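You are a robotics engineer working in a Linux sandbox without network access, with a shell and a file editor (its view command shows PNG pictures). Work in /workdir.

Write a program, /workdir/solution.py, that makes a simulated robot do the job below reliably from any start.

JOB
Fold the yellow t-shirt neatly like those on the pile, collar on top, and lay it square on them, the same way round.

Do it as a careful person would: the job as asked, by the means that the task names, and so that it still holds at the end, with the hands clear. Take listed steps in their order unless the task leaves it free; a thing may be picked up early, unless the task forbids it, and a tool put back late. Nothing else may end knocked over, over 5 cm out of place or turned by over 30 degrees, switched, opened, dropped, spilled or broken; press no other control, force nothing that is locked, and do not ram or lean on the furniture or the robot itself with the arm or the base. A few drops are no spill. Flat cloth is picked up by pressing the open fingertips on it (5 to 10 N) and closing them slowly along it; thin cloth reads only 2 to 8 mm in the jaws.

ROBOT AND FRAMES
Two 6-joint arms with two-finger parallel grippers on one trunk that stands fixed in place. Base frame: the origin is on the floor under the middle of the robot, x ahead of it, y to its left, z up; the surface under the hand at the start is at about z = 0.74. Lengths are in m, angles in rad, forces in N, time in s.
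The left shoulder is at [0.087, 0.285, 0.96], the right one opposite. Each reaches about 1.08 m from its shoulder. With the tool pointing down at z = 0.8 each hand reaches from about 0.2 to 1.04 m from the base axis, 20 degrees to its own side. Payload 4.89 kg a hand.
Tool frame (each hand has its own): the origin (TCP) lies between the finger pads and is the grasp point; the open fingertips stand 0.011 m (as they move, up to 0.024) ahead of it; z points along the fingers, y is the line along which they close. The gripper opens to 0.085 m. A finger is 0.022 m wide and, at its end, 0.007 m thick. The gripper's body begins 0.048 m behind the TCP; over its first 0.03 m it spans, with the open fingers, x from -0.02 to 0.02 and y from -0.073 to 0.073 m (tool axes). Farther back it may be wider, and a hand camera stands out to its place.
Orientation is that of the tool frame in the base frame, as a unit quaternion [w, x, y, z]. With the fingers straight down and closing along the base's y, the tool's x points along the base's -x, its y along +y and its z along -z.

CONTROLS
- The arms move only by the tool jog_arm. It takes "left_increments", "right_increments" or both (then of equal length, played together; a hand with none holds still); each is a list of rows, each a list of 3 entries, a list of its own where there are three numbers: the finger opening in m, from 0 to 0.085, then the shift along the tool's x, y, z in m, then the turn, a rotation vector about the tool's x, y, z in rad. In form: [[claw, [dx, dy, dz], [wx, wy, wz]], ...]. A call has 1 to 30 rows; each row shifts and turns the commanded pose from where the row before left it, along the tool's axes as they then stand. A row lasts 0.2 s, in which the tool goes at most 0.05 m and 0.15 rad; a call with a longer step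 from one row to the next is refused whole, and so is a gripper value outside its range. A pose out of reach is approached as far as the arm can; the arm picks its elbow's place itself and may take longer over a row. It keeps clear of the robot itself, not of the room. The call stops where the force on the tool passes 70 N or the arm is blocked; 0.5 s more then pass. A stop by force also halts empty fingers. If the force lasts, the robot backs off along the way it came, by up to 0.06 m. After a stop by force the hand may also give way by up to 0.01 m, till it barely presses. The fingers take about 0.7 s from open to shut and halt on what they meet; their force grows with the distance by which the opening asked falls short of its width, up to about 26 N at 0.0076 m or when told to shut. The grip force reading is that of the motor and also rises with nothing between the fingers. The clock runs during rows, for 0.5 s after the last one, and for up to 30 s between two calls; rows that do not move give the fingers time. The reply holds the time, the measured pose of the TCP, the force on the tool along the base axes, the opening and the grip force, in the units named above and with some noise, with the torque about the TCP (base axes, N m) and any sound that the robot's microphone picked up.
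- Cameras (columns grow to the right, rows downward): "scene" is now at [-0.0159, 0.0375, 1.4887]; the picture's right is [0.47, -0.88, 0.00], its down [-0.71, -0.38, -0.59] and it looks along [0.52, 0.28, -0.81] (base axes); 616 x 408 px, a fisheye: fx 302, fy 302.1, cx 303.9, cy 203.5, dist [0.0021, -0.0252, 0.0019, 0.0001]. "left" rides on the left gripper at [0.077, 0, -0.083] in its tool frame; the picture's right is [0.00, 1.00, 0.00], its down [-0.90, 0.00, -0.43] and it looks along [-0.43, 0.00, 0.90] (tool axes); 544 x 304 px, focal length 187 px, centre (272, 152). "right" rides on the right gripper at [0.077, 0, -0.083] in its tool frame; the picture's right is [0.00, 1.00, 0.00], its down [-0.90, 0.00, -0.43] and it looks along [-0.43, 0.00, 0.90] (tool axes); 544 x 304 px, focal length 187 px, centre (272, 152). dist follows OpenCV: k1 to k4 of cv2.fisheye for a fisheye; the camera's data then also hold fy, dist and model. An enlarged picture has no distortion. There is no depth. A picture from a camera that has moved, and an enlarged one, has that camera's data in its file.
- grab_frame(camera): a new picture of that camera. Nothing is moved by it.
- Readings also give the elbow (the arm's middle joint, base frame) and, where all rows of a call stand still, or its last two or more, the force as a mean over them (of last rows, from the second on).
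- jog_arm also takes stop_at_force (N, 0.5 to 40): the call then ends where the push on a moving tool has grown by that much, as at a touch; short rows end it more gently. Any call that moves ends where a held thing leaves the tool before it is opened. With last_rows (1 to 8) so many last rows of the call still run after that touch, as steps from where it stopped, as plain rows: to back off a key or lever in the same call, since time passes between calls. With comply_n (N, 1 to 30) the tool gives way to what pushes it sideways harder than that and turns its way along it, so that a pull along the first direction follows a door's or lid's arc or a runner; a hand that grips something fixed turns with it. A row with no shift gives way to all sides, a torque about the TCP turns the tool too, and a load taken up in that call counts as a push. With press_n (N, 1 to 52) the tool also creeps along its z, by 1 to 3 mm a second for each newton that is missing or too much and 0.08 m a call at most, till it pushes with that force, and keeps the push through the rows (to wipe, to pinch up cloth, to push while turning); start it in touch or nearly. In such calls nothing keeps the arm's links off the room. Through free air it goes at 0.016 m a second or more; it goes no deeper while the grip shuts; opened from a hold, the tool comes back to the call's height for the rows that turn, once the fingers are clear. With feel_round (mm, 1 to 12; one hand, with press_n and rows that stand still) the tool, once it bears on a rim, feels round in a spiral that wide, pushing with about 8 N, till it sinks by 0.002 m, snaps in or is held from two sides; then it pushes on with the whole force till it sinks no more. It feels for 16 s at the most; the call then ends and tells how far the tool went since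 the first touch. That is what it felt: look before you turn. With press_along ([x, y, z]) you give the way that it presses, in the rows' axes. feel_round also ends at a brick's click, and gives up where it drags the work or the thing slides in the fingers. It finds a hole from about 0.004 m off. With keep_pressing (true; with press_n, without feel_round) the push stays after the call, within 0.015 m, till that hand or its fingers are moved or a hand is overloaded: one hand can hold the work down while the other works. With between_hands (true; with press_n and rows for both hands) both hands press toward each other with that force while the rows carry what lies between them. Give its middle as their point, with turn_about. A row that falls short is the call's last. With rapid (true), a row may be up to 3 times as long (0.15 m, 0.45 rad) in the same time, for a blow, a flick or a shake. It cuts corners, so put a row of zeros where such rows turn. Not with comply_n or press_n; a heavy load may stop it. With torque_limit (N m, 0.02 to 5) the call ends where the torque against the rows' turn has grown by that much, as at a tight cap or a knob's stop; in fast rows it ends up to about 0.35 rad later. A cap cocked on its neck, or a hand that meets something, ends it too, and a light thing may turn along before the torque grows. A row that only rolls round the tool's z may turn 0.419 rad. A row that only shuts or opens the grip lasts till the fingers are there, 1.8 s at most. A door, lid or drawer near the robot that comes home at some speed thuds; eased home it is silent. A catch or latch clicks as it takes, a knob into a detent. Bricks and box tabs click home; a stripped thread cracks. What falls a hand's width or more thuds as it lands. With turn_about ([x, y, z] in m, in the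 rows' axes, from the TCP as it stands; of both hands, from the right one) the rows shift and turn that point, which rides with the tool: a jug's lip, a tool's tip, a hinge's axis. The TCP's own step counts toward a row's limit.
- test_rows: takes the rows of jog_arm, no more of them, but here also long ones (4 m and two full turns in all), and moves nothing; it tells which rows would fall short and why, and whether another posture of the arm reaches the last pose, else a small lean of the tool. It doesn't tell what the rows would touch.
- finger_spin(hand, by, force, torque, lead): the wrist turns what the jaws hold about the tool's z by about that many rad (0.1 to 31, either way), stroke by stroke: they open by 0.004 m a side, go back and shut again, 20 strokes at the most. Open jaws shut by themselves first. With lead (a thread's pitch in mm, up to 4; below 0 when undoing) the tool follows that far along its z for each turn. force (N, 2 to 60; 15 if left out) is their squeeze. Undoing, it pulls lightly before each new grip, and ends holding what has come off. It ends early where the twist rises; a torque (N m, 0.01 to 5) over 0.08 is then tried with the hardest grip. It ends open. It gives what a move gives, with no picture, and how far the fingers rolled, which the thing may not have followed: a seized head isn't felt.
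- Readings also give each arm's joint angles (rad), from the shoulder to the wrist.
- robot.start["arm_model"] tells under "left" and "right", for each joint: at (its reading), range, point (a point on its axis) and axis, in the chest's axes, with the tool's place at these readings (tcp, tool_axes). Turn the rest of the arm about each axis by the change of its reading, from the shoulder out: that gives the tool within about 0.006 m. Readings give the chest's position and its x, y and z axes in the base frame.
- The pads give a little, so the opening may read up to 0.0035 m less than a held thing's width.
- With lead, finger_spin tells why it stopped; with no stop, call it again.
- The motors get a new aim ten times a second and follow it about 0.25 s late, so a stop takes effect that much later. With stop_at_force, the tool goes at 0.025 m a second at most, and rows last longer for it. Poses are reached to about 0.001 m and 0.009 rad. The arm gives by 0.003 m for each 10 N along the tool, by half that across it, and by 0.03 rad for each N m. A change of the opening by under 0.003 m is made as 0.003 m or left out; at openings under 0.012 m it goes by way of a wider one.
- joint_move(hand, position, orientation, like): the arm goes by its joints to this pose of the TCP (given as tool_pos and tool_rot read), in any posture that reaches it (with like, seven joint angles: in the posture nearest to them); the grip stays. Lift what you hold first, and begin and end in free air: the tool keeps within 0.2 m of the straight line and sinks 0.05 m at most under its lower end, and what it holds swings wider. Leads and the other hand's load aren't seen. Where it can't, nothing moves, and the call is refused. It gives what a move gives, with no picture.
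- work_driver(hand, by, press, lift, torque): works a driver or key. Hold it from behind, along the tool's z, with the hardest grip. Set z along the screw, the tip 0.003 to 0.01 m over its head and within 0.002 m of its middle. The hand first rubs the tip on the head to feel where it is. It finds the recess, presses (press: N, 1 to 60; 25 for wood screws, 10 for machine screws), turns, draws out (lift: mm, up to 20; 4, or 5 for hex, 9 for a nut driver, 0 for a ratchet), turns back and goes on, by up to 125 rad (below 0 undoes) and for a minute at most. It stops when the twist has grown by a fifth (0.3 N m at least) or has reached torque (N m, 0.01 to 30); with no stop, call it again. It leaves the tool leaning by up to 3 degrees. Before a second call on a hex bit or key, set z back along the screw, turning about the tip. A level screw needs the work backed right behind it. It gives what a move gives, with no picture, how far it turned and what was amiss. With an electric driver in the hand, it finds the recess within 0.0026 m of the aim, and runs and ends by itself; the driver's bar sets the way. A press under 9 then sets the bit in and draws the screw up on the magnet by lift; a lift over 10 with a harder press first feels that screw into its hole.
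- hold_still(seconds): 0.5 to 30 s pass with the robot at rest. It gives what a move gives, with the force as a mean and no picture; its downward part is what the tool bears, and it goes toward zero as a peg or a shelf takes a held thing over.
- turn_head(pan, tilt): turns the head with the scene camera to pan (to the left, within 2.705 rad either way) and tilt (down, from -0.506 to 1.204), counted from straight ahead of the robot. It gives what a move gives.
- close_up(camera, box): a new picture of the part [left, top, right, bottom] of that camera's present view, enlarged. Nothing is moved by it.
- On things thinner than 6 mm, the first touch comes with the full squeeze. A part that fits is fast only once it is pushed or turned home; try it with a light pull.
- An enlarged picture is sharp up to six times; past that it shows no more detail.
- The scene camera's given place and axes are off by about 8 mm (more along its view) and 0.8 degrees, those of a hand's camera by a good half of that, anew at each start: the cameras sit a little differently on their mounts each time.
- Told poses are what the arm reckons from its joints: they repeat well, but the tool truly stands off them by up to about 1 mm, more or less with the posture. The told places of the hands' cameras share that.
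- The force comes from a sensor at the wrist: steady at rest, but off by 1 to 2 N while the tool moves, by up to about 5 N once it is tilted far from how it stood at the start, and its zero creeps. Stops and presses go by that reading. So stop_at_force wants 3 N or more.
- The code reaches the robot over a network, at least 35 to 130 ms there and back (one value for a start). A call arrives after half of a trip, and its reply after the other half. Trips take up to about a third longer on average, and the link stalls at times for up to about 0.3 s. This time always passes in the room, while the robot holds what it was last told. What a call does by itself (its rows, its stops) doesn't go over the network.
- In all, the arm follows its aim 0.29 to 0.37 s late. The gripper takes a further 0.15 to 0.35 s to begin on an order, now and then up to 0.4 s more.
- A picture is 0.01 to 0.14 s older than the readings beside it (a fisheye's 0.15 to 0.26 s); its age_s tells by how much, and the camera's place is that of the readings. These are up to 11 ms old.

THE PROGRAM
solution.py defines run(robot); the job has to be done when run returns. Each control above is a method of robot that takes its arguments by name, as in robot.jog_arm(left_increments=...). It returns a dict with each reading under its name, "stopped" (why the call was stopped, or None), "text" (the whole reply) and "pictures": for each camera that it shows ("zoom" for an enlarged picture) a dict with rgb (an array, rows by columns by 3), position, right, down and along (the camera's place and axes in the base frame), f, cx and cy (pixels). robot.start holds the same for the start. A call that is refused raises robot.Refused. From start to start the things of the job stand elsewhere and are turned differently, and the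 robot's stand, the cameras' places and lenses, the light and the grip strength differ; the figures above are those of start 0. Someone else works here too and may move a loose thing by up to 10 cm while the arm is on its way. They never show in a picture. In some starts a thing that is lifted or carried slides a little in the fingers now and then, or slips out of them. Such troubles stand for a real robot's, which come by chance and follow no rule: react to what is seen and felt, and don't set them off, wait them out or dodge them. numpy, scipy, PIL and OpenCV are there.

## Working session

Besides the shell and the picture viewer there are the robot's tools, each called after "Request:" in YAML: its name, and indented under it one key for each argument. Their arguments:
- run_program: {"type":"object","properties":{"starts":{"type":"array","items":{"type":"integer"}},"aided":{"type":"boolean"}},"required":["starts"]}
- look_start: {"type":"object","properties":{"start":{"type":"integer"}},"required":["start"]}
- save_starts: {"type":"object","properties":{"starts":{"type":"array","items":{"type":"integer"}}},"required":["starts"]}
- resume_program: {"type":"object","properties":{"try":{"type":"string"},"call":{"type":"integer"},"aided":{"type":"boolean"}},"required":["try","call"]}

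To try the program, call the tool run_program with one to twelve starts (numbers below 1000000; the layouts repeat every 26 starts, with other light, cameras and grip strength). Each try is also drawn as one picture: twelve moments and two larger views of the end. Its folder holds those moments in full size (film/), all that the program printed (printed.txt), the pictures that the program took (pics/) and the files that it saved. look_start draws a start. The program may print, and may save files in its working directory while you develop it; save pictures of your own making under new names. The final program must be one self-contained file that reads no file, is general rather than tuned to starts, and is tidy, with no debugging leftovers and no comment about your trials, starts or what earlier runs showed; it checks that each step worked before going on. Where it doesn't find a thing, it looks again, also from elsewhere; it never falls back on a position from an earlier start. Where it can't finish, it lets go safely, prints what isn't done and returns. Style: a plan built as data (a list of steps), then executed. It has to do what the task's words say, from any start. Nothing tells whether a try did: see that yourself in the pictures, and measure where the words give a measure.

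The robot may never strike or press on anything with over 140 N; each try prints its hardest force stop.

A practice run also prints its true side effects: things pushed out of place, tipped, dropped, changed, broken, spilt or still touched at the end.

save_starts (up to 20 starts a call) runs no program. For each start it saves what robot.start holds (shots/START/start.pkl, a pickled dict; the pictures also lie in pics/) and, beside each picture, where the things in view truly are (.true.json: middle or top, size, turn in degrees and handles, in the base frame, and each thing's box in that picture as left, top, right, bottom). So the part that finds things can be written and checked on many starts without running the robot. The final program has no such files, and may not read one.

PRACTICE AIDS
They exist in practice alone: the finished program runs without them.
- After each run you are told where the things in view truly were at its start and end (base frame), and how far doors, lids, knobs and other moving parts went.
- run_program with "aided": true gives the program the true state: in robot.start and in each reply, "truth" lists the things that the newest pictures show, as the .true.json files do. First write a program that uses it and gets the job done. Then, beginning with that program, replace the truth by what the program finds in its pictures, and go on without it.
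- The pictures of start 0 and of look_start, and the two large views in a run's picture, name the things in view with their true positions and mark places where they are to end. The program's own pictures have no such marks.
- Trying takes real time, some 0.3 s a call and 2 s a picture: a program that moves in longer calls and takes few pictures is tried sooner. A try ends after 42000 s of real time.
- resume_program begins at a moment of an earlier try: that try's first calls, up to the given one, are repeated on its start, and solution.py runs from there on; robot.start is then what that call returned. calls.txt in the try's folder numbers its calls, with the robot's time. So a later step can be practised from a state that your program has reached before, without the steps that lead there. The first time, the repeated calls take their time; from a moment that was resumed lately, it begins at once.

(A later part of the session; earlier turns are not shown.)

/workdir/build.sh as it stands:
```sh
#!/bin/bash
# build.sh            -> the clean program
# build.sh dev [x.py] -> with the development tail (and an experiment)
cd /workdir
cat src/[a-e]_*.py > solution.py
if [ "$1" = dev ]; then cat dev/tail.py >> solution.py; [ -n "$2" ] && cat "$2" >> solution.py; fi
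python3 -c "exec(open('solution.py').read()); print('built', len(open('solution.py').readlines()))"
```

```bash
cd /workdir; cat src/e_job.py; cat dev/tail.py
```

```text
# ---------------------------------------------------------------- the job

class Job:
    """The steps of the job, and what they have found out."""

    def __init__(self, robot):
        self.robot, self.arms = robot, Arms(robot)
        self.room = self.pile = self.shirt = self.pack = None
        self.work = None  # where the spread shirt is to lie: from its middle toward its collar
        self.frame = None  # of the shirt as it is being folded: from its near end toward its collar
        self.length = LENGTH
        self.mount = {hand: np.zeros(3) for hand in SIDE}
        self.doubted = False

    # looking

    def sight_cameras(self):
        """Find how each hand's camera sits on its mount, over another background if need be."""
        for hand, side in SIDE.items():
            for spot in ([0.5, 0.2 * side], [0.7, 0.1 * side], None):
                p, picture = self.arms.at[hand], self.robot.grab_frame(camera=hand)["pictures"][hand]
                axes = tool_axes(p)
                error = mount_error(picture, p[:3] - FINGERTIP * axes[:, 2], axes, self.arms.width[hand])
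                if error is not None:
                    self.mount[hand] = error
                    break
                if spot:
                    self.arms.travel({hand: view_pose(hand, np.array(spot))})

    def hand_picture(self, hand, box):
        picture = self.robot.close_up(camera=hand, box=box)["pictures"]["zoom"]
        return {**picture, "position": picture["position"] + self.mount[hand] @ camera_axes(picture)}

    def survey(self):
        """Find the table, the shirt and the pile with the head's camera."""
        self.arms.travel({hand: pose([0.62, 0.3 * side], 0.56, 0, (1.0, 0), 0.085) for hand, side in SIDE.items()})
        pictures = []
        for pan in (0.0, -0.7, 0.7):
            self.robot.turn_head(pan=pan, tilt=0.85)
            self.robot.hold_still(seconds=0.5)
            pictures.append(self.robot.grab_frame(camera="scene")["pictures"]["scene"])
            room = Room(pictures)
            if room.pile is None and self.pile:
                room.pile = self.pile.frame.origin
            if room.shirt is not None and room.pile is not None:
                self.room = room
                return
        raise Trouble("the shirt or the pile is not to be seen on the table")

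    def picture_of(self, spot, height=0.0):
        hand = "left" if spot[1] > 0 else "right"
        self.arms.travel({hand: view_pose(hand, np.asarray(spot), height)})
        return self.hand_picture(hand, [122, 0, 422, 168])

    def floor_at(self, place):
        """The height of what lies under the shirt at this place."""
        u, v = self.pile.frame.measure(place)
        return self.pile.top if abs(u) < self.pile.length / 2 + 0.02 and abs(v) < self.pile.width / 2 + 0.02 else 0.0

    def near_pile(self, place):
        return np.linalg.norm(place - self.pile.frame.origin) < 0.27

    def see_shirt(self, spots, thickness):
        """Look down at the spots, and beyond them where the shirt goes on."""
        centre = np.mean(spots, 0)
        floor = self.floor_at(centre)
        pictures = [self.picture_of(spot, floor) for spot in spots]
        for _ in range(4):
            view = Map(pictures, centre, 0.48, floor + thickness)
            cloth = view.yellow & self.room.map.at(self.room.table, view.xy)
            mask = largest_patch(cloth)
            if view.area(mask) < 0.006:
                break
            cut = view.xy[mask & view.grown(~view.seen, 0.012)]
            if not len(cut):
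                return Shirt(view, mask)
            pictures.append(self.picture_of(cut[len(cut) // 2], floor))
        return None

    def look(self, spots, thickness=0.004):
        """See the shirt where it should be, or else search the table for it."""
        self.shirt = self.see_shirt(spots, thickness) if spots else None
        if self.shirt is None:
            self.survey()
            self.shirt = self.see_shirt([self.room.shirt], thickness)
        if self.shirt is None:
            raise Trouble("the shirt is not in full view")
        return self.shirt

    def look_along(self, frame, thickness=0.004):
        return self.look([frame.place(0.09), frame.place(0.34)], thickness)

    def take_pile(self, pile):
        """Go by this measure of the pile from now on, and keep the arms out of what may stand behind it."""
        self.pile, frame = pile, pile.frame
        away = frame.v * np.sign(frame.v @ (frame.origin - self.work.origin))
        self.arms.wall = Frame(frame.origin + (pile.width / 2 + 0.17) * away, away)

    def measure_pile(self):
        """Find the pile's place, size, height and collar end from close by, and choose a place to work."""
        near = self.room.pile
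        aside = near + 0.16 * unit([0, -near[1]])
        pile = Pile([self.picture_of(spot, 0.04) for spot in (aside, near)], near)
        direction = [-1 if pile.frame.u[0] > 0 else 1, 0]  # the last fold turns the collar about
        self.work = Frame(self.room.work_place(direction), direction)
        self.take_pile(pile)

    def check_pile(self):
        """See where the pile is now, since it may have been moved."""
        near = self.pile.frame.origin
        for searched in (False, True):
            try:
                pile = Pile([self.picture_of(near, self.pile.top)], near, self.pile.top)
                if max(abs(pile.length - self.pile.length), abs(pile.width - self.pile.width)) < 0.015:
                    return self.take_pile(pile)
            except Trouble as trouble:
                print(f"While looking at the pile: {trouble}.")
            if not searched:
                self.survey()
                near = self.room.pile
        raise Trouble("the pile is partly hidden")

    # handling

    def check_unmoved(self, hand, place):
        """Make sure that the cloth under a hovering hand still lies as it was seen."""
        view = Map([self.hand_picture(hand, [122, 50, 422, 218])], place, 0.04, self.floor_at(place) + 0.004)
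        known = view.yellow | view.blue
        changed = np.mean(view.yellow[known] != self.shirt.view.at(self.shirt.mask, view.xy)[known]) if known.any() else 0
        self.doubted = changed > 0.3 and not self.doubted
        if self.doubted:
            raise Missed("the shirt is not where it was seen")

    def choose(self, candidates, hands=None):
        """The first of the candidates (lists of tracks) that the arms can follow, or else the nearest to that."""
        best, least = None, 0.015
        for tracks in candidates:
            option, fault = self.arms.assign(tracks, hands)
            if fault < least:
                best, least = option, fault
            if fault < 0.002:
                break
        return best

    def take_hold(self, option):
        """Follow the tracks (hand: poses) till the fingers are shut on cloth; tell what remains of them."""
        if option is None:
            raise Trouble("the arms cannot do that there")
        arms = self.arms
        hand, poses = next(iter(option.items()))
        shut = first_shut(poses)
        arms.travel({hand: poses[0] for hand, poses in option.items()})
        self.check_unmoved(hand, poses[shut][:2])
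        if len(option) == 1 and self.near_pile(poses[shut][:2]):
            arms.move({hand: [np.r_[arms.feel_down(hand, poses[shut - 1])[:6], 0]]})
        else:
            arms.move({hand: poses[1:shut + 1] for hand, poses in option.items()})
            for hand, poses in option.items():
                p = poses[shut]
                if arms.width[hand] < 0.001 and p[2] < TABLE_Z + 0.01:
                    arms.move({hand: pinch(p[:2], p[3], 0.045, p[4:6], hover=0.02)})
        if min(arms.width[hand] for hand in option) < 0.001:
            raise Missed("the fingers closed on nothing")
        return {hand: poses[shut + 1:] for hand, poses in option.items()}

    def perform(self, option):
        self.arms.move(self.take_hold(option))

    def tauten(self, tracks, most):
        """Part the hands at their tracks' first poses till the cloth between them is just taut; shift the tracks so."""
        arms = self.arms
        apart = unit(tracks["left"][0][:2] - tracks["right"][0][:2])

        def parted(by):
            return {hand: poses + np.r_[by / 2 * SIDE[hand] * apart, np.zeros(5)] for hand, poses in tracks.items()}

        widening = 0.0
        while True:
            tension = np.subtract(arms.reply["right_wrist_force"], arms.reply["left_wrist_force"])[:2] @ apart / 2
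            if tension > 2.5 or widening >= most:
                return parted(widening - max(tension - 3, 0) / 400)
            widening += 0.012
            arms.move({hand: poses[:1] for hand, poses in parted(widening).items()})

    def let_go(self):
        """Set down whatever is held, open both hands and raise them."""
        arms = self.arms
        for stage in ("lower", "open", "rise"):
            tracks = {}
            for hand, p in arms.at.items():
                q, floor = p.copy(), TABLE_Z + (self.floor_at(p[:2]) if self.pile else 0)
                if stage == "lower" and p[6] == 0 and arms.width[hand] > 0.001:
                    q[2] = min(p[2], floor + 0.09)
                elif stage == "open":
                    q[6] = max(p[6], 0.03)
                elif stage == "rise":
                    q[2] = max(p[2], floor + 0.18)
                if np.any(q != p):
                    tracks[hand] = [q]
            try:
                if tracks:
                    arms.move(tracks)
            except (Trouble, self.robot.Refused) as trouble:
                print(f"While letting go: {trouble}.")

    # spreading

    def drag_by_flap(self, attempt, let_go_at):
        """Draw the shirt out by one of its flaps, another way at each attempt; tell where it now lies."""
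        flaps = self.shirt.flaps()[:4]
        twist, which = DRAGS[attempt % len(DRAGS)] if let_go_at is not None else DRAGS[0]
        if let_go_at is not None:
            flaps.sort(key=lambda flap: np.linalg.norm(flap[0] - let_go_at), reverse=which == "trailing")
        if twist is None:
            twist = 0.9 if self.shirt.disc.any() else np.pi
        line = Frame(self.work.origin - [np.clip(self.work.origin[0] - 0.48, 0.17, 0.22), 0.03], [1, 0])
        turns = [wrap(bearing(line.u) - bearing(outward) + twist) for _, outward in flaps]
        self.perform(self.choose(drag_out(tip, outward, line, turn, height)
                                 for (tip, outward), least_turn in zip(flaps, turns) for height in (0.57, 0.52, 0.47)
                                 for turn in (least_turn, least_turn - 2 * np.pi * np.sign(least_turn))))
        return line

    def lay(self, grips, outward, face_up, slack):
        """Draw the shirt out face down by two grips, as near the work place as the arms can; tell where it now lies."""
        spreads = (0.2, 0.35) if np.linalg.norm(grips[1].place - grips[-1].place) < 0.19 else (0, 0.2)
        for swerve in (0, 0.5, -0.5, 1.0, -1.0, 1.5, -1.5, 1.9, -1.9):
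            direction = along(bearing(self.work.u) + swerve)
            target = Frame(self.work.origin - LENGTH / 2 * direction, direction)
            option = self.choose(lay_out(grips, outward, -1 if face_up else 1, target, spread) for spread in spreads)
            if option:
                tracks = self.take_hold(option)
                self.arms.move({hand: poses[:4] for hand, poses in tracks.items()})
                tracks = self.tauten({hand: poses[3:] for hand, poses in tracks.items()}, slack)
                self.arms.move({hand: poses[1:] for hand, poses in tracks.items()})
                return target
        return None

    def lay_by_neck(self, collar, attempt):
        """Lay the shirt by both sides of its neck; at a second attempt, keep off the side where its bulk lies."""
        bulky = 1 if collar.frame.measure(self.shirt.middle)[1] > 0 else -1
        runs = {bulky: -0.025, -bulky: 0.07} if attempt == 1 else dict.fromkeys((1, -1), 0.03)
        grips = {side: Grip(*self.shirt.edge_pinch(collar.ends[side] + side * round(run / SPACING), 0.012), abs(run) / 2)
                 for side, run in runs.items()}
        return self.lay(grips, collar.frame.u, collar.face_up, 0.04)

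    def fit_to_fold(self, spread, tolerance):
        in_place = spread.frame.u @ self.work.u > 0.95 and np.linalg.norm(self.shirt.middle - self.work.origin) < 0.09
        return in_place and not self.shirt.disc.any() and spread.flaw() < tolerance

    def spread_out(self):
        """Draw the shirt out by a flap, by its neck and by its shoulders till it lies flat and face down."""
        spots = None if self.shirt else [self.room.shirt]
        top = let_go_at = None  # where the last move should have left the top edge, or the dragged flap
        ways = []
        for _ in range(ROUNDS):
            collar = self.look(spots).collar(top and top.origin)
            top = collar.frame if collar else top
            spread = Spread(self.shirt, top) if top else None
            lately = list(itertools.takewhile(lambda way: way != "flap", ways[::-1]))
            lays = len(list(itertools.takewhile(lambda way: way == "shoulders", lately)))
            if collar and self.fit_to_fold(spread, 0.7 + 0.15 * lays):
                if min(spread.sleeve.values()) > HALF_WIDTH + 0.07 - 0.025 * lays:
                    self.frame, self.length = spread.frame, spread.length
                    return
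            try:
                lies = None
                clear = top and not self.near_pile(top.origin) and len(lately) < 7
                if clear and spread.drawn_out and lays < (4 if collar else 2):
                    ways.append("shoulders")
                    lies = self.lay(spread.top_grips(), spread.frame.u, self.shirt.disc.any(), 0.07)
                elif clear and collar and not spread.drawn_out and lately.count("neck") < 3:
                    ways.append("neck")
                    lies = self.lay_by_neck(collar, lately.count("neck"))
                if lies:
                    spots, top, let_go_at = [lies.place(0.09), lies.place(0.34)], Frame(lies.place(LENGTH), lies.u), None
                else:
                    ways.append("flap")
                    lies = self.drag_by_flap(ways.count("flap") - 1, let_go_at)
                    spots, top, let_go_at = [lies.place(0.09), lies.place(0.34)], None, lies.place(0.45)
            except Trouble as trouble:
                print(f"While spreading the shirt: {trouble}.")
                self.let_go()
                if not isinstance(trouble, Missed):
                    spots = top = let_go_at = None
        raise Trouble("the shirt would not lie flat")

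    # folding

    def fold_in(self, side, stations):
        """Fold one side over the back, holding its edge at these stations along the shirt."""
        frame, half = self.frame, self.pile.width / 2 + 0.009
        edges = self.shirt.extent(frame, side, stations)
        self.perform(self.choose([fold_over(frame.place(u, side * edge), -side * frame.v, edge - half, hover)
                                  for u, edge in zip(stations, edges)] for hover in (0.13, 0.08, 0.04)))

    def fold_side(self, side):
        self.fold_in(side, [0.03, self.length - 0.095])

    def check_side(self, side):
        """See that the folded side is straight, tuck in what sticks out, and set the frame by it."""
        half = self.pile.width / 2 + 0.003
        stations = np.arange(0.015, self.length - 0.03, 0.01)
        for tucks in range(3):
            shirt, frame = self.look_along(self.frame, 0.007), self.frame
            slope, offset = shirt.side_edge(frame, side, stations)
            if abs(slope) > 0.12 or abs(side * (offset + slope * self.length / 2) - half) > 0.025:
                raise Trouble("the side is not folded where it should be")
            excess = shirt.extent(frame, side, stations) - side * (offset + slope * stations)
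            if excess.min() < -0.022:
                raise Trouble("the folded side is crooked")
            if excess.max() < 0.014:
                if side == 1:
                    self.frame = Frame(frame.place(0, offset - half), frame.u + slope * frame.v)
                return
            if tucks < 2:
                self.fold_in(side, [stations[np.argmax(excess)]])
        raise Trouble("something sticks out of the folded side")

    def check_strip(self):
        """Set the frame on the middle line of the strip that both side folds have left."""
        stations = np.arange(0.04, self.length - 0.05, 0.01)
        (slope, left), (other_slope, right) = (self.shirt.side_edge(self.frame, side, stations) for side in (1, -1))
        width = left - right + (slope - other_slope) * self.length / 2
        axis = Frame(self.frame.place(0, (left + right) / 2), self.frame.u + (slope + other_slope) / 2 * self.frame.v)
        across = Frame(axis.origin, axis.v)
        hem = -np.median(self.shirt.extent(across, 1, [-0.06, -0.05, 0.05, 0.06]))
        self.frame, self.length = Frame(axis.place(hem), axis.u), axis.measure(self.shirt.cells)[0].max() - hem
        if abs(width - self.pile.width) > 0.022 or abs(slope - other_slope) > 0.1 or abs(self.length - LENGTH) > 0.035:
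            raise Trouble("the folded sides leave no even strip")

    def fold_top(self):
        strip = self.frame
        tops = {v: self.shirt.extent(Frame(strip.origin, strip.v), -1, [v])[0] for v in (0.068, -0.068)}
        self.perform(self.choose(fold_top_down(strip, self.length, tops, spread) for spread in (0.15, 0.25, 0.35)))

    def check_pack(self):
        """See that the shirt is now a rectangle of the pile's size."""
        self.pack = Pack(self.look([self.frame.place(self.length / 4)], 0.016))
        if self.pack.flaw(self.pile) > 1.25:  # drawing it along smooths it a little
            raise Trouble("the folded shirt is not square and of the pile's size")
        if self.near_pile(self.pack.frame.origin):
            raise Trouble("the folded shirt lies too near the pile to be drawn onto it")

    # stacking

    def tow_to_pile(self):
        pack, pile = self.pack, self.pile
        hand = "left" if pile.frame.origin[1] > 0 else "right"
        path = best_tow_path(hand, pack, pile, np.sign(self.arms.wall.u @ pile.frame.v), self.room)
        self.perform(self.choose([tow_onto_pile(self.arms, hand, *path, pile)], [hand]))

    def check_stack(self):
        """See that the shirt is still neat, and that no edge of the pile is far from its own."""
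        pile = self.pile
        shirt = self.look([pile.frame.origin], 0.018)
        pack, view = Pack(shirt), shirt.view
        if pack.flaw(pile) > 1:
            raise Trouble("the shirt is no longer neat")
        bare = Pile.patch(view, pile.frame.origin) & ~view.grown(largest_patch(shirt.mask, convex=True), 0.025)
        if pack.misfit(pile) > 0.028 or view.area(bare) > 0.0005:
            raise Trouble("the shirt is off the pile's edges")

    def clear_hands(self):
        self.arms.travel({})


ROUNDS, SETBACKS = 14, 4
# For each drag by one flap: the twist given to the hanging shirt, and which end of the last drag is taken.
DRAGS = [(-0.15, "trailing"), (None, "leading"), (1.5, "leading")]

# After a trouble in a step, the plan goes on at the step that it names.
Step = namedtuple("Step", "label purpose action arguments after_trouble")
PLAN = [
    Step("cameras", "sight the hands' cameras", Job.sight_cameras, (), "cameras"),
    Step("room", "find the table, the shirt and the pile", Job.survey, (), "room"),
    Step("pile", "measure the pile", Job.measure_pile, (), "room"),
    Step("spread", "spread the shirt flat and face down", Job.spread_out, (), "spread"),
    Step("left", "fold the left side in", Job.fold_side, (1,), "spread"),
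    Step("left?", "find the left fold straight", Job.check_side, (1,), "spread"),
    Step("right", "fold the right side in", Job.fold_side, (-1,), "left?"),
    Step("right?", "find the right fold straight", Job.check_side, (-1,), "spread"),
    Step("strip?", "find the strip even", Job.check_strip, (), "spread"),
    Step("top", "fold the collar down to the hem", Job.fold_top, (), "right?"),
    Step("pile?", "find the pile again", Job.check_pile, (), "spread"),
    Step("pack?", "find the shirt neatly folded", Job.check_pack, (), "spread"),
    Step("stack", "draw it onto the pile", Job.tow_to_pile, (), "pile?"),
    Step("stack?", "find it square on the pile", Job.check_stack, (), "spread"),
    Step("clear", "take the hands clear", Job.clear_hands, (), "clear"),
]


def run(robot):
    job, index, setbacks = Job(robot), 0, 0
    while index < len(PLAN):
        step = PLAN[index]
        try:
            step.action(job, *step.arguments)
            index += 1
        except (Trouble, robot.Refused) as trouble:
            print(f"Could not {step.purpose}: {trouble}.")
            job.let_go()
            setbacks += 1
            if setbacks > SETBACKS:
                print("Not done: " + "; ".join(step.purpose for step in PLAN[index:]) + ".")
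                return
            index = [step.label for step in PLAN].index(step.after_trouble)
    print("Done: the folded shirt lies on the pile.")


# ================================================================ development only
import glob, json, os, pickle, re, sys, time, traceback
np.set_printoptions(precision=3, suppress=True, linewidth=200)
exec(open('/workdir/dev/draw.py').read())
T0 = time.time()
def log(*a):
    with open('log.txt', 'a') as f: print(f'[{time.time()-T0:5.0f}]', *a, file=f)
def START(): return int(re.search(r'start(\d+)', os.getcwd()).group(1))
_print = print
def print(*a, **k):
    _print(*a, **k)
    if 'file' not in k: log('PRINT', *a)
class Spy:
    def __init__(s, r): s.r = r; s.start = r.start; s.Refused = r.Refused; s.tee = None; s.truth = {}; s.n = 0; s.see(r.start)
    def see(s, rep):
        for t in rep.get('truth') or []:
            s.truth[t['name']] = t
            if 'yellow' in t['name']: s.tee = t
    def __getattr__(s, n):
        f = getattr(s.r, n)
        def g(**k):
            rep = f(**k); s.see(rep); s.n += 1
            if n in ('jog_arm', 'hold_still'):
                log(f"  #{s.n} t={rep.get('time_s')}", *[f"{h[0]}:{np.array(rep.get(h+'_tool_pos'))} F{rep.get(h+'_wrist_force')} w{rep.get(h+'_grip_width')}" for h in SIDE], rep['stopped'] or '')
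            return rep
        return g
NS = [0]; NOW = ['']
def save(name, im):
    NS[0] += 1; cv2.imwrite(f'v{NS[0]:02d}_{name}.png', np.ascontiguousarray(getattr(im, 'im', im)[..., ::-1]))
def shot(robot, name, P, half=0.22, cam='scene'):
    p = robot.grab_frame(camera=cam)['pictures'][cam]; u = project(p, np.array(P)); H, W = p['rgb'].shape[:2]
    k = half*p['f']/np.linalg.norm(np.array(P)-p['position'])
    box = [max(0, u[0]-k), max(0, u[1]-k), min(W, u[0]+k), min(H, u[1]+k)]
    if box[2]-box[0] < 10 or box[3]-box[1] < 10: save(name, p['rgb']); return p
    z = robot.close_up(camera=cam, box=[int(b) for b in box])['pictures']['zoom']; save(name, z['rgb']); return z
def wrap_method(cls, name, after=None, before=None):
    f = getattr(cls, name)
    def g(self, *a, **k):
        if before: before(self, *a, **k)
        r = f(self, *a, **k)
        if after:
            try: after(self, r, *a, **k)
            except Exception: log(traceback.format_exc())
        return r
    setattr(cls, name, g)
def after_look(job, shirt, *a, **k):
    with open(f'look{NS[0]+1:02d}_{NOW[0]}.pkl', 'wb') as f:
        pickle.dump(dict(pictures=shirt.view.pictures, middle=shirt.middle, args=a, tee=job.robot.tee, frame=job.frame and (job.frame.origin, job.frame.u), length=job.length,
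                         pile=job.pile and (job.pile.frame.origin, job.pile.frame.u, job.pile.length, job.pile.width, job.pile.top), work=job.work and (job.work.origin, job.work.u), n=job.robot.n), f)
    v = Map(shirt.view.pictures, shirt.middle, 0.32, shirt.view.height); d = Draw(v, 560).grid().text(f'call {job.robot.n}')
    if job.robot.tee:
        for j, p in enumerate(job.robot.tee['own_corners']): d.dot(p, r=1, t=j)
        d.dot(job.robot.tee['neck'], (0, 0, 255), 2)
    save(NOW[0], d); log('LOOK', NS[0], 'call', job.robot.n, 'area', round(shirt.area, 3), job.robot.tee)
def after_pile(job, *a):
    p = job.pile; v = Map(p.pictures[-1:], p.frame.origin, 0.2, p.top - 0.008)
    d = Draw(v, 560).grid().line(p.frame.place(np.array([1, 1, -1, -1])*p.length/2, np.array([1, -1, -1, 1])*p.width/2), (0, 0, 0), True).line([p.frame.origin, p.frame.place(0.04)], (0, 0, 0))
    with open(f'pile{NS[0]+1:02d}.pkl', 'wb') as f: pickle.dump(dict(pictures=p.pictures, near=job.room.pile, work=job.work and (job.work.origin, job.work.u), shirt=job.room.shirt, truth=job.robot.truth), f)
    save('pile', d); log('PILE', p.frame.origin, p.frame.u, round(p.length, 3), round(p.width, 3), round(p.top, 3), np.array(p.scores), {k: t for k, t in job.robot.truth.items() if 'yellow' not in k})
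def show(x):
    return {k: (round(float(v), 3) if np.isscalar(v) else {s: np.round(q, 3).tolist() for s, q in v.items()} if isinstance(v, dict) else (v.origin, v.u) if isinstance(v, Frame) else '') for k, v in vars(x).items() if k not in ('shirt', 'ends')}
wrap_method(Job, 'see_shirt', lambda job, r, *a: r and after_look(job, r, *a))
wrap_method(Job, 'lay', before=lambda job, g, o, f, sl: log('LAY', g, o, f))
wrap_method(Job, 'take_hold', before=lambda job, o: log('PERFORM', o and {h: p[1] for h, p in o.items()}))
wrap_method(Spread, '__init__', lambda s, r, *a: log('SPREAD', show(s), 'flaw', round(s.flaw(), 2)))
wrap_method(Pack, '__init__', lambda s, r, *a: log('PACK', show(s)))
wrap_method(Pack, 'misfit', lambda s, r, p: print('Offset', np.array([*p.frame.measure(s.frame.origin), s.frame.u @ p.frame.v, s.length, s.width, s.flaw(p), r])))
wrap_method(Shirt, 'collar', lambda s, r, *a: log('COLLAR', r and show(r)))
def traced(step):
    def action(job, *a):
        NOW[0] = step.action.__name__; log('STEP', step.purpose, 'call', job.robot.n)
        r = step.action(job, *a)
        if step.action.__name__ in ('measure_pile', 'check_pile'): after_pile(job)
        return r
    return step._replace(action=action)
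PLAN = [traced(s) for s in PLAN]
_run = run
def main(robot): _run(robot)
def run(robot):
    try: main(Spy(robot))
    except Exception:
        log(traceback.format_exc()); print('EXC', traceback.format_exc().splitlines()[-1])
```

```bash
cd /workdir; ./build.sh dev dev/e6.py
```

```text
built 1365
```

Request:
run_program:
  starts: [26,28,29,33,38,40,45,47,34,36,30,32]
  aided: true

```text
start 26: the program ran to its end; ended at 216 s after 95 calls; force stops 0; side effects: none; picture: runs/025_start26/film.png
truly, at the start (base frame, m): yellow t-shirt middle [0.766, 0.18, 0.774], its own corners (two of the hem, then the upper outer ends) [[0.749, 0.148, 0.741], [0.75, 0.207, 0.741], [0.722, 0.27, 0.741], [0.817, 0.136, 0.741]], the middle of its top edge [0.763, 0.211, 0.803], 18% lying open
truly, at the end (base frame, m): yellow t-shirt middle [0.752, -0.059, 0.757], its own corners (two of the hem, then the upper outer ends) [[0.516, -0.052, 0.751], [0.725, 0.014, 0.746], [0.998, -0.047, 0.764], [0.597, -0.104, 0.741]], the middle of its top edge [0.804, -0.027, 0.741], 31% lying open
Could not spread the shirt flat and face down: the shirt would not lie flat.
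Not done: spread the shirt flat and face down; fold the left side in; find the left fold straight; fold the right side in; find the right fold straight; find the strip even; fold the collar down to the hem; find the pile again; find the shirt neatly folded; draw it onto the pile; find it square on the pile; take the hands clear; pat.

start 28: the program ran to its end; ended at 205 s after 89 calls; force stops 0; side effects: none; picture: runs/025_start28/film.png
truly, at the start (base frame, m): yellow t-shirt middle [0.696, -0.197, 0.774], its own corners (two of the hem, then the upper outer ends) [[0.702, -0.233, 0.741], [0.667, -0.185, 0.741], [0.606, -0.153, 0.741], [0.763, -0.201, 0.741]], the middle of its top edge [0.675, -0.175, 0.803], 17% lying open
truly, at the end (base frame, m): yellow t-shirt middle [1.154, -0.667, 0.793], its own corners (two of the hem, then the upper outer ends) [[1.241, -0.567, 0.779], [1.262, -0.67, 0.786], [1.135, -0.682, 0.787], [1.127, -0.644, 0.787]], the middle of its top edge [1.252, -0.677, 0.79], 28% lying open; folded red t-shirt middle [1.138, -0.65, 0.771], turned -44.0 degrees; folded teal t-shirt middle [1.142, -0.64, 0.75], turned -46.0 degrees
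Could not find it square on the pile: the shirt is no longer neat.
Not done: find it square on the pile; take the hands clear; pat.

start 29: the program ran to its end; ended at 232 s after 96 calls; force stops 0; side effects: none; picture: runs/025_start29/film.png
truly, at the start (base frame, m): yellow t-shirt middle [0.593, 0.069, 0.774], its own corners (two of the hem, then the upper outer ends) [[0.576, 0.036, 0.741], [0.576, 0.096, 0.741], [0.546, 0.158, 0.741], [0.644, 0.026, 0.741]], the middle of its top edge [0.589, 0.1, 0.803], 17% lying open
truly, at the end (base frame, m): yellow t-shirt middle [0.552, -0.071, 0.757], its own corners (two of the hem, then the upper outer ends) [[0.577, -0.09, 0.742], [0.596, -0.123, 0.765], [0.384, 0.089, 0.743], [0.705, -0.096, 0.741]], the middle of its top edge [0.483, -0.106, 0.742], 30% lying open
Could not spread the shirt flat and face down: the shirt would not lie flat.
Not done: spread the shirt flat and face down; fold the left side in; find the left fold straight; fold the right side in; find the right fold straight; find the strip even; fold the collar down to the hem; find the pile again; find the shirt neatly folded; draw it onto the pile; find it square on the pile; take the hands clear; pat.

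start 33: the program ran to its end; ended at 226 s after 85 calls; force stops 0; side effects: none; picture: runs/025_start33/film.png
truly, at the start (base frame, m): yellow t-shirt middle [0.717, 0.376, 0.774], its own corners (two of the hem, then the upper outer ends) [[0.691, 0.35, 0.741], [0.709, 0.406, 0.741], [0.699, 0.474, 0.741], [0.753, 0.319, 0.741]], the middle of its top edge [0.722, 0.406, 0.803], 18% lying open
truly, at the end (base frame, m): yellow t-shirt middle [0.713, 0.101, 0.756], its own corners (two of the hem, then the upper outer ends) [[0.767, 0.03, 0.756], [0.954, 0.127, 0.743], [0.716, 0.073, 0.741], [0.497, 0.074, 0.746]], the middle of its top edge [0.632, 0.143, 0.742], 39% lying open; folded red t-shirt middle [0.695, -0.315, 0.771], turned -89.0 degrees; folded teal t-shirt middle [0.705, -0.311, 0.75], turned -91.0 degrees
Could not spread the shirt flat and face down: the shirt would not lie flat.
Not done: spread the shirt flat and face down; fold the left side in; find the left fold straight; fold the right side in; find the right fold straight; find the strip even; fold the collar down to the hem; find the pile again; find the shirt neatly folded; draw it onto the pile; find it square on the pile; take the hands clear; pat.

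start 38: the program ran to its end; ended at 241 s after 93 calls; force stops 0; side effects: none; picture: runs/025_start38/film.png
truly, at the start (base frame, m): yellow t-shirt middle [0.701, -0.233, 0.774], its own corners (two of the hem, then the upper outer ends) [[0.683, -0.265, 0.741], [0.684, -0.206, 0.741], [0.656, -0.143, 0.741], [0.751, -0.277, 0.741]], the middle of its top edge [0.697, -0.202, 0.803], 18% lying open
truly, at the end (base frame, m): yellow t-shirt middle [0.743, -0.111, 0.748], its own corners (two of the hem, then the upper outer ends) [[0.962, -0.003, 0.743], [0.918, -0.282, 0.743], [0.609, -0.281, 0.749], [0.723, -0.022, 0.751]], the middle of its top edge [0.604, -0.08, 0.744], 80% lying open
Could not spread the shirt flat and face down: the shirt would not lie flat.
Not done: spread the shirt flat and face down; fold the left side in; find the left fold straight; fold the right side in; find the right fold straight; find the strip even; fold the collar down to the hem; find the pile again; find the shirt neatly folded; draw it onto the pile; find it square on the pile; take the hands clear; pat.

start 40: the program ran to its end; ended at 253 s after 89 calls; force stops 0; side effects: none; picture: runs/025_start40/film.png
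truly, at the start (base frame, m): yellow t-shirt middle [0.729, 0.1, 0.774], its own corners (two of the hem, then the upper outer ends) [[0.758, 0.123, 0.741], [0.734, 0.068, 0.741], [0.737, 0.0, 0.741], [0.7, 0.159, 0.741]], the middle of its top edge [0.721, 0.07, 0.803], 17% lying open
truly, at the end (base frame, m): yellow t-shirt middle [0.587, -0.026, 0.756], its own corners (two of the hem, then the upper outer ends) [[0.681, -0.031, 0.742], [0.844, -0.044, 0.743], [0.628, -0.039, 0.741], [0.401, 0.07, 0.741]], the middle of its top edge [0.421, -0.043, 0.742], 40% lying open
Could not spread the shirt flat and face down: the shirt would not lie flat.
Not done: spread the shirt flat and face down; fold the left side in; find the left fold straight; fold the right side in; find the right fold straight; find the strip even; fold the collar down to the hem; find the pile again; find the shirt neatly folded; draw it onto the pile; find it square on the pile; take the hands clear; pat.

start 45: the program ran to its end; ended at 192 s after 80 calls; force stops 0; side effects: none; picture: runs/025_start45/film.png
truly, at the start (base frame, m): yellow t-shirt middle [0.676, -0.003, 0.774], its own corners (two of the hem, then the upper outer ends) [[0.677, -0.04, 0.741], [0.648, 0.012, 0.741], [0.593, 0.052, 0.741], [0.742, -0.016, 0.741]], the middle of its top edge [0.658, 0.022, 0.803], 17% lying open
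truly, at the end (base frame, m): yellow t-shirt middle [1.185, -0.454, 0.794], its own corners (two of the hem, then the upper outer ends) [[1.284, -0.375, 0.774], [1.277, -0.465, 0.77], [1.193, -0.435, 0.798], [1.168, -0.448, 0.804]], the middle of its top edge [1.275, -0.461, 0.78], 23% lying open; folded red t-shirt middle [1.138, -0.438, 0.771], turned -44.0 degrees; folded teal t-shirt middle [1.142, -0.428, 0.75], turned -46.0 degrees
Could not find it square on the pile: the front of the shirt is not on top.
Not done: find it square on the pile; take the hands clear; pat.

start 47: the program ran to its end; ended at 245 s after 106 calls; force stops 0; side effects: none; picture: runs/025_start47/film.png
truly, at the start (base frame, m): yellow t-shirt middle [0.649, 0.107, 0.774], its own corners (two of the hem, then the upper outer ends) [[0.666, 0.139, 0.741], [0.665, 0.08, 0.741], [0.693, 0.017, 0.741], [0.598, 0.151, 0.741]], the middle of its top edge [0.652, 0.076, 0.803], 18% lying open
truly, at the end (base frame, m): yellow t-shirt middle [0.713, 0.719, 0.794], its own corners (two of the hem, then the upper outer ends) [[0.596, 0.682, 0.797], [0.599, 0.746, 0.795], [0.716, 0.728, 0.798], [0.699, 0.663, 0.794]], the middle of its top edge [0.619, 0.719, 0.789], 26% lying open
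Offset [ 0.001 -0.006  0.01   0.21   0.171  0.595  0.013]
Offset [ 0.    -0.006  0.005  0.211  0.171  0.61   0.012]
Done: the folded shirt lies on the pile.

start 34: the program ran to its end; ended at 164 s after 80 calls; force stops 0; side effects: none; picture: runs/025_start34/film.png
truly, at the start (base frame, m): yellow t-shirt middle [0.665, -0.011, 0.774], its own corners (two of the hem, then the upper outer ends) [[0.657, -0.046, 0.741], [0.643, 0.011, 0.741], [0.599, 0.064, 0.741], [0.726, -0.04, 0.741]], the middle of its top edge [0.654, 0.018, 0.803], 17% lying open
truly, at the end (base frame, m): yellow t-shirt middle [0.767, 0.102, 0.753], its own corners (two of the hem, then the upper outer ends) [[0.875, 0.125, 0.755], [0.871, 0.066, 0.754], [0.763, 0.13, 0.761], [0.746, 0.135, 0.767]], the middle of its top edge [0.861, 0.088, 0.749], 28% lying open
Could not find the shirt neatly folded: the front of the shirt is not on top.
Not done: find the shirt neatly folded; draw it onto the pile; find it square on the pile; take the hands clear; pat.

start 36: the program ran to its end; ended at 208 s after 90 calls; force stops 0; side effects: none; picture: runs/025_start36/film.png
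truly, at the start (base frame, m): yellow t-shirt middle [0.705, -0.101, 0.774], its own corners (two of the hem, then the upper outer ends) [[0.711, -0.137, 0.741], [0.675, -0.089, 0.741], [0.615, -0.058, 0.741], [0.772, -0.104, 0.741]], the middle of its top edge [0.684, -0.079, 0.803], 17% lying open
truly, at the end (base frame, m): yellow t-shirt middle [1.17, -0.586, 0.793], its own corners (two of the hem, then the upper outer ends) [[1.24, -0.475, 0.781], [1.281, -0.561, 0.781], [1.171, -0.562, 0.79], [1.204, -0.613, 0.791]], the middle of its top edge [1.262, -0.592, 0.791], 28% lying open; folded red t-shirt middle [1.138, -0.58, 0.771], turned -44.0 degrees; folded teal t-shirt middle [1.142, -0.57, 0.75], turned -46.0 degrees
Could not find it square on the pile: the shirt is no longer neat.
Not done: find it square on the pile; take the hands clear; pat.

start 30: the program ran to its end; ended at 230 s after 106 calls; force stops 0; side effects: none; picture: runs/025_start30/film.png
truly, at the start (base frame, m): yellow t-shirt middle [0.588, -0.145, 0.774], its own corners (two of the hem, then the upper outer ends) [[0.564, -0.172, 0.741], [0.579, -0.115, 0.741], [0.566, -0.047, 0.741], [0.627, -0.199, 0.741]], the middle of its top edge [0.592, -0.114, 0.803], 17% lying open
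truly, at the end (base frame, m): yellow t-shirt middle [0.495, -0.772, 0.793], its own corners (two of the hem, then the upper outer ends) [[0.609, -0.745, 0.792], [0.592, -0.802, 0.79], [0.477, -0.785, 0.803], [0.489, -0.811, 0.79]], the middle of its top edge [0.593, -0.777, 0.788], 28% lying open
Offset [ 0.007 -0.008 -0.072  0.205  0.183  0.836  0.022]
Offset [ 0.005 -0.008 -0.08   0.208  0.182  0.673  0.02 ]
Done: the folded shirt lies on the pile.

start 32: the program ran to its end; ended at 212 s after 84 calls; force stops 0; side effects: none; picture: runs/025_start32/film.png
truly, at the start (base frame, m): yellow t-shirt middle [0.563, 0.04, 0.774], its own corners (two of the hem, then the upper outer ends) [[0.545, 0.008, 0.741], [0.547, 0.067, 0.741], [0.52, 0.13, 0.741], [0.613, -0.005, 0.741]], the middle of its top edge [0.561, 0.071, 0.803], 17% lying open
truly, at the end (base frame, m): yellow t-shirt middle [0.576, -0.021, 0.756], its own corners (two of the hem, then the upper outer ends) [[0.646, -0.009, 0.742], [0.85, -0.02, 0.742], [0.552, 0.029, 0.755], [0.356, -0.072, 0.745]], the middle of its top edge [0.493, -0.046, 0.742], 41% lying open
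Could not spread the shirt flat and face down: the shirt would not lie flat.
Not done: spread the shirt flat and face down; fold the left side in; find the left fold straight; fold the right side in; find the right fold straight; find the strip even; fold the collar down to the hem; find the pile again; find the shirt neatly folded; draw it onto the pile; find it square on the pile; take the hands clear; pat.
```

```bash
cd /workdir; cat dev/rows.py; python3 dev/rows.py 025 170 'look' 0 11; for s in 26 29 33 38 40 32; do echo == $s; grep -E "PRINT|LAY|PERFORM" runs/025_start$s/log.txt | cut -c1-170; done
```

```text
"""one row of looks a start: rows.py RUN [size] [pattern] [first run] [count]"""
__name__='x'; exec(open('/workdir/dev/mine.py').read())
size=int(sys.argv[2]) if len(sys.argv)>2 else 220; pat=sys.argv[3] if len(sys.argv)>3 else 'spread|flat'; rows=[]
runs=sorted(glob.glob(f'runs/{sys.argv[1]}_*'),key=lambda r:int(r.split('start')[1]))
if len(sys.argv)>4: runs=runs[int(sys.argv[4]):][:int(sys.argv[5])]
for run in runs:
    if not os.path.exists(run+'/log.txt'): continue
    row=[]
    for k,L in looks(run).items():
        if not re.search(pat,L['file']) or k==2: continue
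        D=pickle.load(open(L['file'],'rb')); d=Draw(Map(D['pictures'],D['middle'],0.29,D['args'][1]),size); t=D['tee']
        if t: d.dot(t['neck'],(0,0,255),2); [d.dot(p,(0,128,0) if j<2 else (255,0,255),2) for j,p in enumerate(t['own_corners'])]
        d.text(f"{run.split('start')[1]}/{k} {t['lies_open'] if t else ''}",0)
        for h,p in (L['act'] or {}).items(): d.dot(p[:2],(255,0,0),2)
        if L['note']: d.text(L['note'],size//16-2)
        row.append(d.im)
    if row: rows.append(row[:1900//size])
n=max(map(len,rows)); sheet([i for r in rows for i in r+[np.zeros_like(r[0])]*(n-len(r))],n)
== 26
[   26] PERFORM {'right': array([0.738, 0.278, 0.76 , 1.23 , 0.167, 0.172, 0.04 ])}
[  419] LAY {1: Grip(place=array([0.697, 0.036]), outward=array([-0.152,  0.988]), drop=0.015), -1: Grip(place=array([0.843, 0.017]), outward=array([0.48 , 0.877]), drop=
[  420] PERFORM {'left': array([ 0.697,  0.036,  0.76 ,  0.153,  0.198, -0.027,  0.03 ]), 'right': array([ 0.843,  0.017,  0.76 ,  2.641, -0.093,  0.086,  0.03 ])}
[ 1223] LAY {1: Grip(place=array([ 0.583, -0.1  ]), outward=array([-0.517, -0.856]), drop=np.float64(0.048539095557305456)), -1: Grip(place=array([0.594, 0.095]), outward
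[ 1223] PERFORM {'right': array([ 0.583, -0.1  ,  0.76 ,  2.598,  0.   ,  0.   ,  0.03 ]), 'left': array([0.594, 0.095, 0.76 , 0.249, 0.   , 0.   , 0.03 ])}
[ 1693] LAY {1: Grip(place=array([ 0.614, -0.137]), outward=array([-0.659, -0.752]), drop=np.float64(0.0493072786145588)), -1: Grip(place=array([0.616, 0.13 ]), outward=a
[ 1693] PERFORM {'right': array([ 0.614, -0.137,  0.76 , -0.72 ,  0.   ,  0.   ,  0.03 ]), 'left': array([0.616, 0.13 , 0.76 , 0.702, 0.   , 0.   , 0.03 ])}
[ 2348] LAY {1: Grip(place=array([ 0.609, -0.171]), outward=array([-0.657, -0.754]), drop=np.float64(0.06408489826010544)), -1: Grip(place=array([0.612, 0.142]), outward=
[ 2348] PERFORM {'right': array([ 0.609, -0.171,  0.76 , -0.717,  0.   ,  0.   ,  0.03 ]), 'left': array([0.612, 0.142, 0.76 , 0.946, 0.   , 0.   , 0.03 ])}
[ 3169] LAY {1: Grip(place=array([ 0.593, -0.151]), outward=array([-0.888, -0.46 ]), drop=np.float64(0.065)), -1: Grip(place=array([0.595, 0.127]), outward=array([-0.864,
[ 3169] PERFORM {'right': array([ 0.593, -0.151,  0.76 , -1.092,  0.   ,  0.   ,  0.03 ]), 'left': array([0.595, 0.127, 0.76 , 1.043, 0.   , 0.   , 0.03 ])}
[ 3557] PERFORM {'right': array([ 0.642, -0.216,  0.76 ,  1.475,  0.   ,  0.   ,  0.04 ])}
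[ 3829] PERFORM {'right': array([ 0.966, -0.028,  0.76 ,  0.091,  0.294,  0.127,  0.04 ])}
[ 4015] PRINT Could not spread the shirt flat and face down: the shirt would not lie flat.
[ 4018] PRINT Not done: spread the shirt flat and face down; fold the left side in; find the left fold straight; fold the right side in; find the right fold straight; fin
== 29
[   43] PERFORM {'right': array([0.56 , 0.166, 0.76 , 1.424, 0.   , 0.   , 0.04 ])}
[  424] LAY {1: Grip(place=array([0.619, 0.058]), outward=array([-0.147,  0.989]), drop=0.015), -1: Grip(place=array([0.762, 0.027]), outward=array([0.569, 0.822]), drop=
[  424] PERFORM {'left': array([ 0.619,  0.058,  0.76 ,  0.148,  0.195, -0.045,  0.03 ]), 'right': array([ 0.762,  0.027,  0.76 ,  2.536, -0.195,  0.045,  0.03 ])}
[ 1102] LAY {-1: Grip(place=array([0.411, 0.036]), outward=array([-1.   , -0.012]), drop=0.0125), 1: Grip(place=array([ 0.442, -0.075]), outward=array([-0.845, -0.534]), 
[ 1102] PERFORM {'left': array([ 0.411,  0.036,  0.76 , -1.558, -0.01 , -0.2  ,  0.03 ]), 'right': array([ 0.442, -0.075,  0.76 ,  2.134,  0.01 ,  0.2  ,  0.03 ])}
[ 1516] LAY {1: Grip(place=array([ 0.438, -0.086]), outward=array([-0.796, -0.606]), drop=np.float64(0.04371423257418533)), -1: Grip(place=array([0.437, 0.117]), outward=
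[ 1516] PERFORM {'right': array([ 0.438, -0.086,  0.76 ,  2.221,  0.   ,  0.   ,  0.03 ]), 'left': array([0.437, 0.117, 0.76 , 0.33 , 0.   , 0.   , 0.03 ])}
[ 2016] LAY {1: Grip(place=array([ 0.446, -0.112]), outward=array([-0.874, -0.486]), drop=np.float64(0.062321817452743955)), -1: Grip(place=array([0.447, 0.127]), outward
[ 2017] PERFORM {'right': array([ 0.446, -0.112,  0.76 ,  2.078,  0.   ,  0.   ,  0.03 ]), 'left': array([0.447, 0.127, 0.76 , 0.578, 0.   , 0.   , 0.03 ])}
[ 2691] PERFORM {'right': array([ 0.473, -0.144,  0.76 ,  1.461,  0.   ,  0.   ,  0.04 ])}
[ 3206] PERFORM {'right': array([ 0.863, -0.033,  0.76 ,  0.137,  0.   ,  0.   ,  0.04 ])}
[ 3496] LAY {1: Grip(place=array([ 0.75 , -0.029]), outward=array([0.44 , 0.898]), drop=0.015), -1: Grip(place=array([ 0.862, -0.05 ]), outward=array([ 0.924, -0.382]), d
[ 3496] PERFORM {'right': array([ 0.75 , -0.029,  0.76 , -0.455,  0.35 ,  0.009,  0.03 ]), 'left': array([ 0.862, -0.05 ,  0.76 , -1.963, -0.005, -0.211,  0.03 ])}
[ 3808] PRINT Could not spread the shirt flat and face down: the shirt would not lie flat.
[ 3814] PRINT Not done: spread the shirt flat and face down; fold the left side in; find the left fold straight; fold the right side in; find the right fold straight; fin
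== 33
[   32] PERFORM {'left': array([0.71 , 0.476, 0.76 , 1.152, 0.   , 0.   , 0.04 ])}
[  566] LAY {1: Grip(place=array([0.702, 0.16 ]), outward=array([-0.222,  0.975]), drop=0.015), -1: Grip(place=array([0.846, 0.145]), outward=array([0.447, 0.894]), drop=
[  566] PERFORM {'left': array([ 0.702,  0.16 ,  0.76 ,  0.223,  0.199, -0.018,  0.03 ]), 'right': array([0.846, 0.145, 0.76 , 0.742, 0.126, 0.251, 0.03 ])}
[ 1290] PERFORM {'left': array([0.69 , 0.053, 0.76 , 0.497, 0.   , 0.   , 0.04 ])}
[ 1717] PERFORM {'left': array([ 0.965,  0.102,  0.76 ,  0.185,  0.189, -0.066,  0.04 ])}
[ 2077] PERFORM {'left': array([ 0.548,  0.132,  0.76 , -3.215,  0.   ,  0.   ,  0.04 ])}
[ 2761] PERFORM {'left': array([ 0.965,  0.108,  0.76 , -2.95 ,  0.189, -0.065,  0.04 ])}
[ 3245] PERFORM {'left': array([ 1.031,  0.094,  0.76 , -0.131,  0.455, -0.153,  0.04 ])}
[ 3522] PERFORM {'left': array([ 0.557, -0.004,  0.76 , -3.02 ,  0.   ,  0.   ,  0.04 ])}
[ 3763] PRINT Could not spread the shirt flat and face down: the shirt would not lie flat.
[ 3767] PRINT Not done: spread the shirt flat and face down; fold the left side in; find the left fold straight; fold the right side in; find the right fold straight; fin
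== 38
[   52] PERFORM {'right': array([ 0.673, -0.133,  0.76 ,  1.404,  0.   ,  0.   ,  0.04 ])}
[  500] PERFORM {'right': array([ 0.977, -0.153,  0.76 ,  2.904,  0.192,  0.056,  0.04 ])}
[ 1103] PERFORM {'right': array([ 1.012, -0.164,  0.76 ,  0.055,  0.309,  0.083,  0.04 ])}
[ 1600] LAY {1: Grip(place=array([ 0.86 , -0.231]), outward=array([ 0.268, -0.963]), drop=0.015), -1: Grip(place=array([ 0.713, -0.245]), outward=array([ 0.619, -0.785]),
[ 1600] PERFORM {'right': array([ 0.86 , -0.231,  0.76 ,  0.271, -0.31 ,  0.038,  0.03 ]), 'left': array([ 0.713, -0.245,  0.76 ,  0.668,  0.349, -0.028,  0.03 ])}
[ 2101] PERFORM {'right': array([ 0.678, -0.304,  0.76 , -1.334,  0.   ,  0.   ,  0.04 ])}
[ 2749] PERFORM {'right': array([ 0.982, -0.165,  0.76 ,  2.916,  0.193,  0.053,  0.04 ])}
[ 3203] LAY {1: Grip(place=array([ 0.8  , -0.049]), outward=array([-0.151,  0.989]), drop=0.015), -1: Grip(place=array([ 0.945, -0.08 ]), outward=array([0.6, 0.8]), drop=
[ 3204] PERFORM {'left': array([ 0.8  , -0.049,  0.76 ,  0.152,  0.197, -0.032,  0.03 ]), 'right': array([ 0.945, -0.08 ,  0.76 ,  1.562,  0.101,  0.146,  0.03 ])}
[ 3533] LAY {1: Grip(place=array([ 0.655, -0.225]), outward=array([-0.898, -0.441]), drop=np.float64(0.05)), -1: Grip(place=array([ 0.592, -0.02 ]), outward=array([-0.728
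[ 3533] PERFORM {'right': array([ 0.655, -0.225,  0.76 , -1.114,  0.   ,  0.   ,  0.03 ]), 'left': array([ 0.592, -0.02 ,  0.76 , -2.326,  0.   ,  0.   ,  0.03 ])}
[ 3830] PRINT Could not spread the shirt flat and face down: the shirt would not lie flat.
[ 3835] PRINT Not done: spread the shirt flat and face down; fold the left side in; find the left fold straight; fold the right side in; find the right fold straight; fin
== 40
[   35] PERFORM {'right': array([ 0.727, -0.006,  0.76 ,  0.967,  0.   ,  0.   ,  0.04 ])}
[  594] LAY {1: Grip(place=array([ 0.725, -0.065]), outward=array([ 0.353, -0.936]), drop=0.015), -1: Grip(place=array([ 0.578, -0.071]), outward=array([-0.214, -0.977]),
[  594] PERFORM {'left': array([ 0.725, -0.065,  0.76 , -2.781, -0.2  , -0.006,  0.03 ]), 'right': array([ 0.578, -0.071,  0.76 , -0.216,  0.2  ,  0.006,  0.03 ])}
[ 1453] PERFORM {'right': array([ 0.512, -0.121,  0.76 ,  0.049,  0.   ,  0.   ,  0.04 ])}
[ 1845] PERFORM {'right': array([ 0.844, -0.03 ,  0.76 , -0.107,  0.   ,  0.   ,  0.04 ])}
[ 2254] PERFORM {'left': array([ 0.422, -0.011,  0.76 , -0.404,  0.   ,  0.   ,  0.04 ])}
[ 2997] PERFORM {'left': array([ 0.846, -0.039,  0.76 , -0.069,  0.   ,  0.   ,  0.04 ])}
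[ 3501] PERFORM {'right': array([ 0.889, -0.006,  0.76 ,  0.351,  0.072,  0.036,  0.04 ])}
[ 3754] PERFORM {'right': array([ 0.429,  0.074,  0.76 , -0.024,  0.   ,  0.   ,  0.04 ])}
[ 4003] PRINT Could not spread the shirt flat and face down: the shirt would not lie flat.
[ 4005] PRINT Not done: spread the shirt flat and face down; fold the left side in; find the left fold straight; fold the right side in; find the right fold straight; fin
== 32
[   46] PERFORM {'right': array([0.534, 0.135, 0.76 , 1.385, 0.   , 0.   , 0.04 ])}
[  550] LAY {1: Grip(place=array([0.595, 0.037]), outward=array([-0.226,  0.974]), drop=0.015), -1: Grip(place=array([0.735, 0.017]), outward=array([0.509, 0.861]), drop=
[  550] PERFORM {'left': array([ 0.595,  0.037,  0.76 ,  0.228,  0.197, -0.032,  0.03 ]), 'right': array([ 0.735,  0.017,  0.76 ,  2.607, -0.197,  0.032,  0.03 ])}
[ 1055] PERFORM {'right': array([ 0.533, -0.051,  0.76 , -0.187,  0.   ,  0.   ,  0.04 ])}
[ 1369] PERFORM {'right': array([ 0.838, -0.025,  0.76 ,  0.396,  0.   ,  0.   ,  0.04 ])}
[ 1818] PERFORM {'right': array([ 0.429, -0.005,  0.76 , -0.014,  0.   ,  0.   ,  0.04 ])}
[ 2415] PERFORM {'right': array([ 0.85 , -0.031,  0.76 ,  0.017,  0.   ,  0.   ,  0.04 ])}
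[ 2864] PERFORM {'right': array([ 0.842, -0.033,  0.76 ,  0.377,  0.   ,  0.   ,  0.04 ])}
[ 3189] PERFORM {'right': array([ 0.39 , -0.076,  0.76 ,  0.097,  0.   ,  0.   ,  0.04 ])}
[ 3486] PRINT Could not spread the shirt flat and face down: the shirt would not lie flat.
[ 3489] PRINT Not done: spread the shirt flat and face down; fold the left side in; find the left fold straight; fold the right side in; find the right fold straight; fin
```

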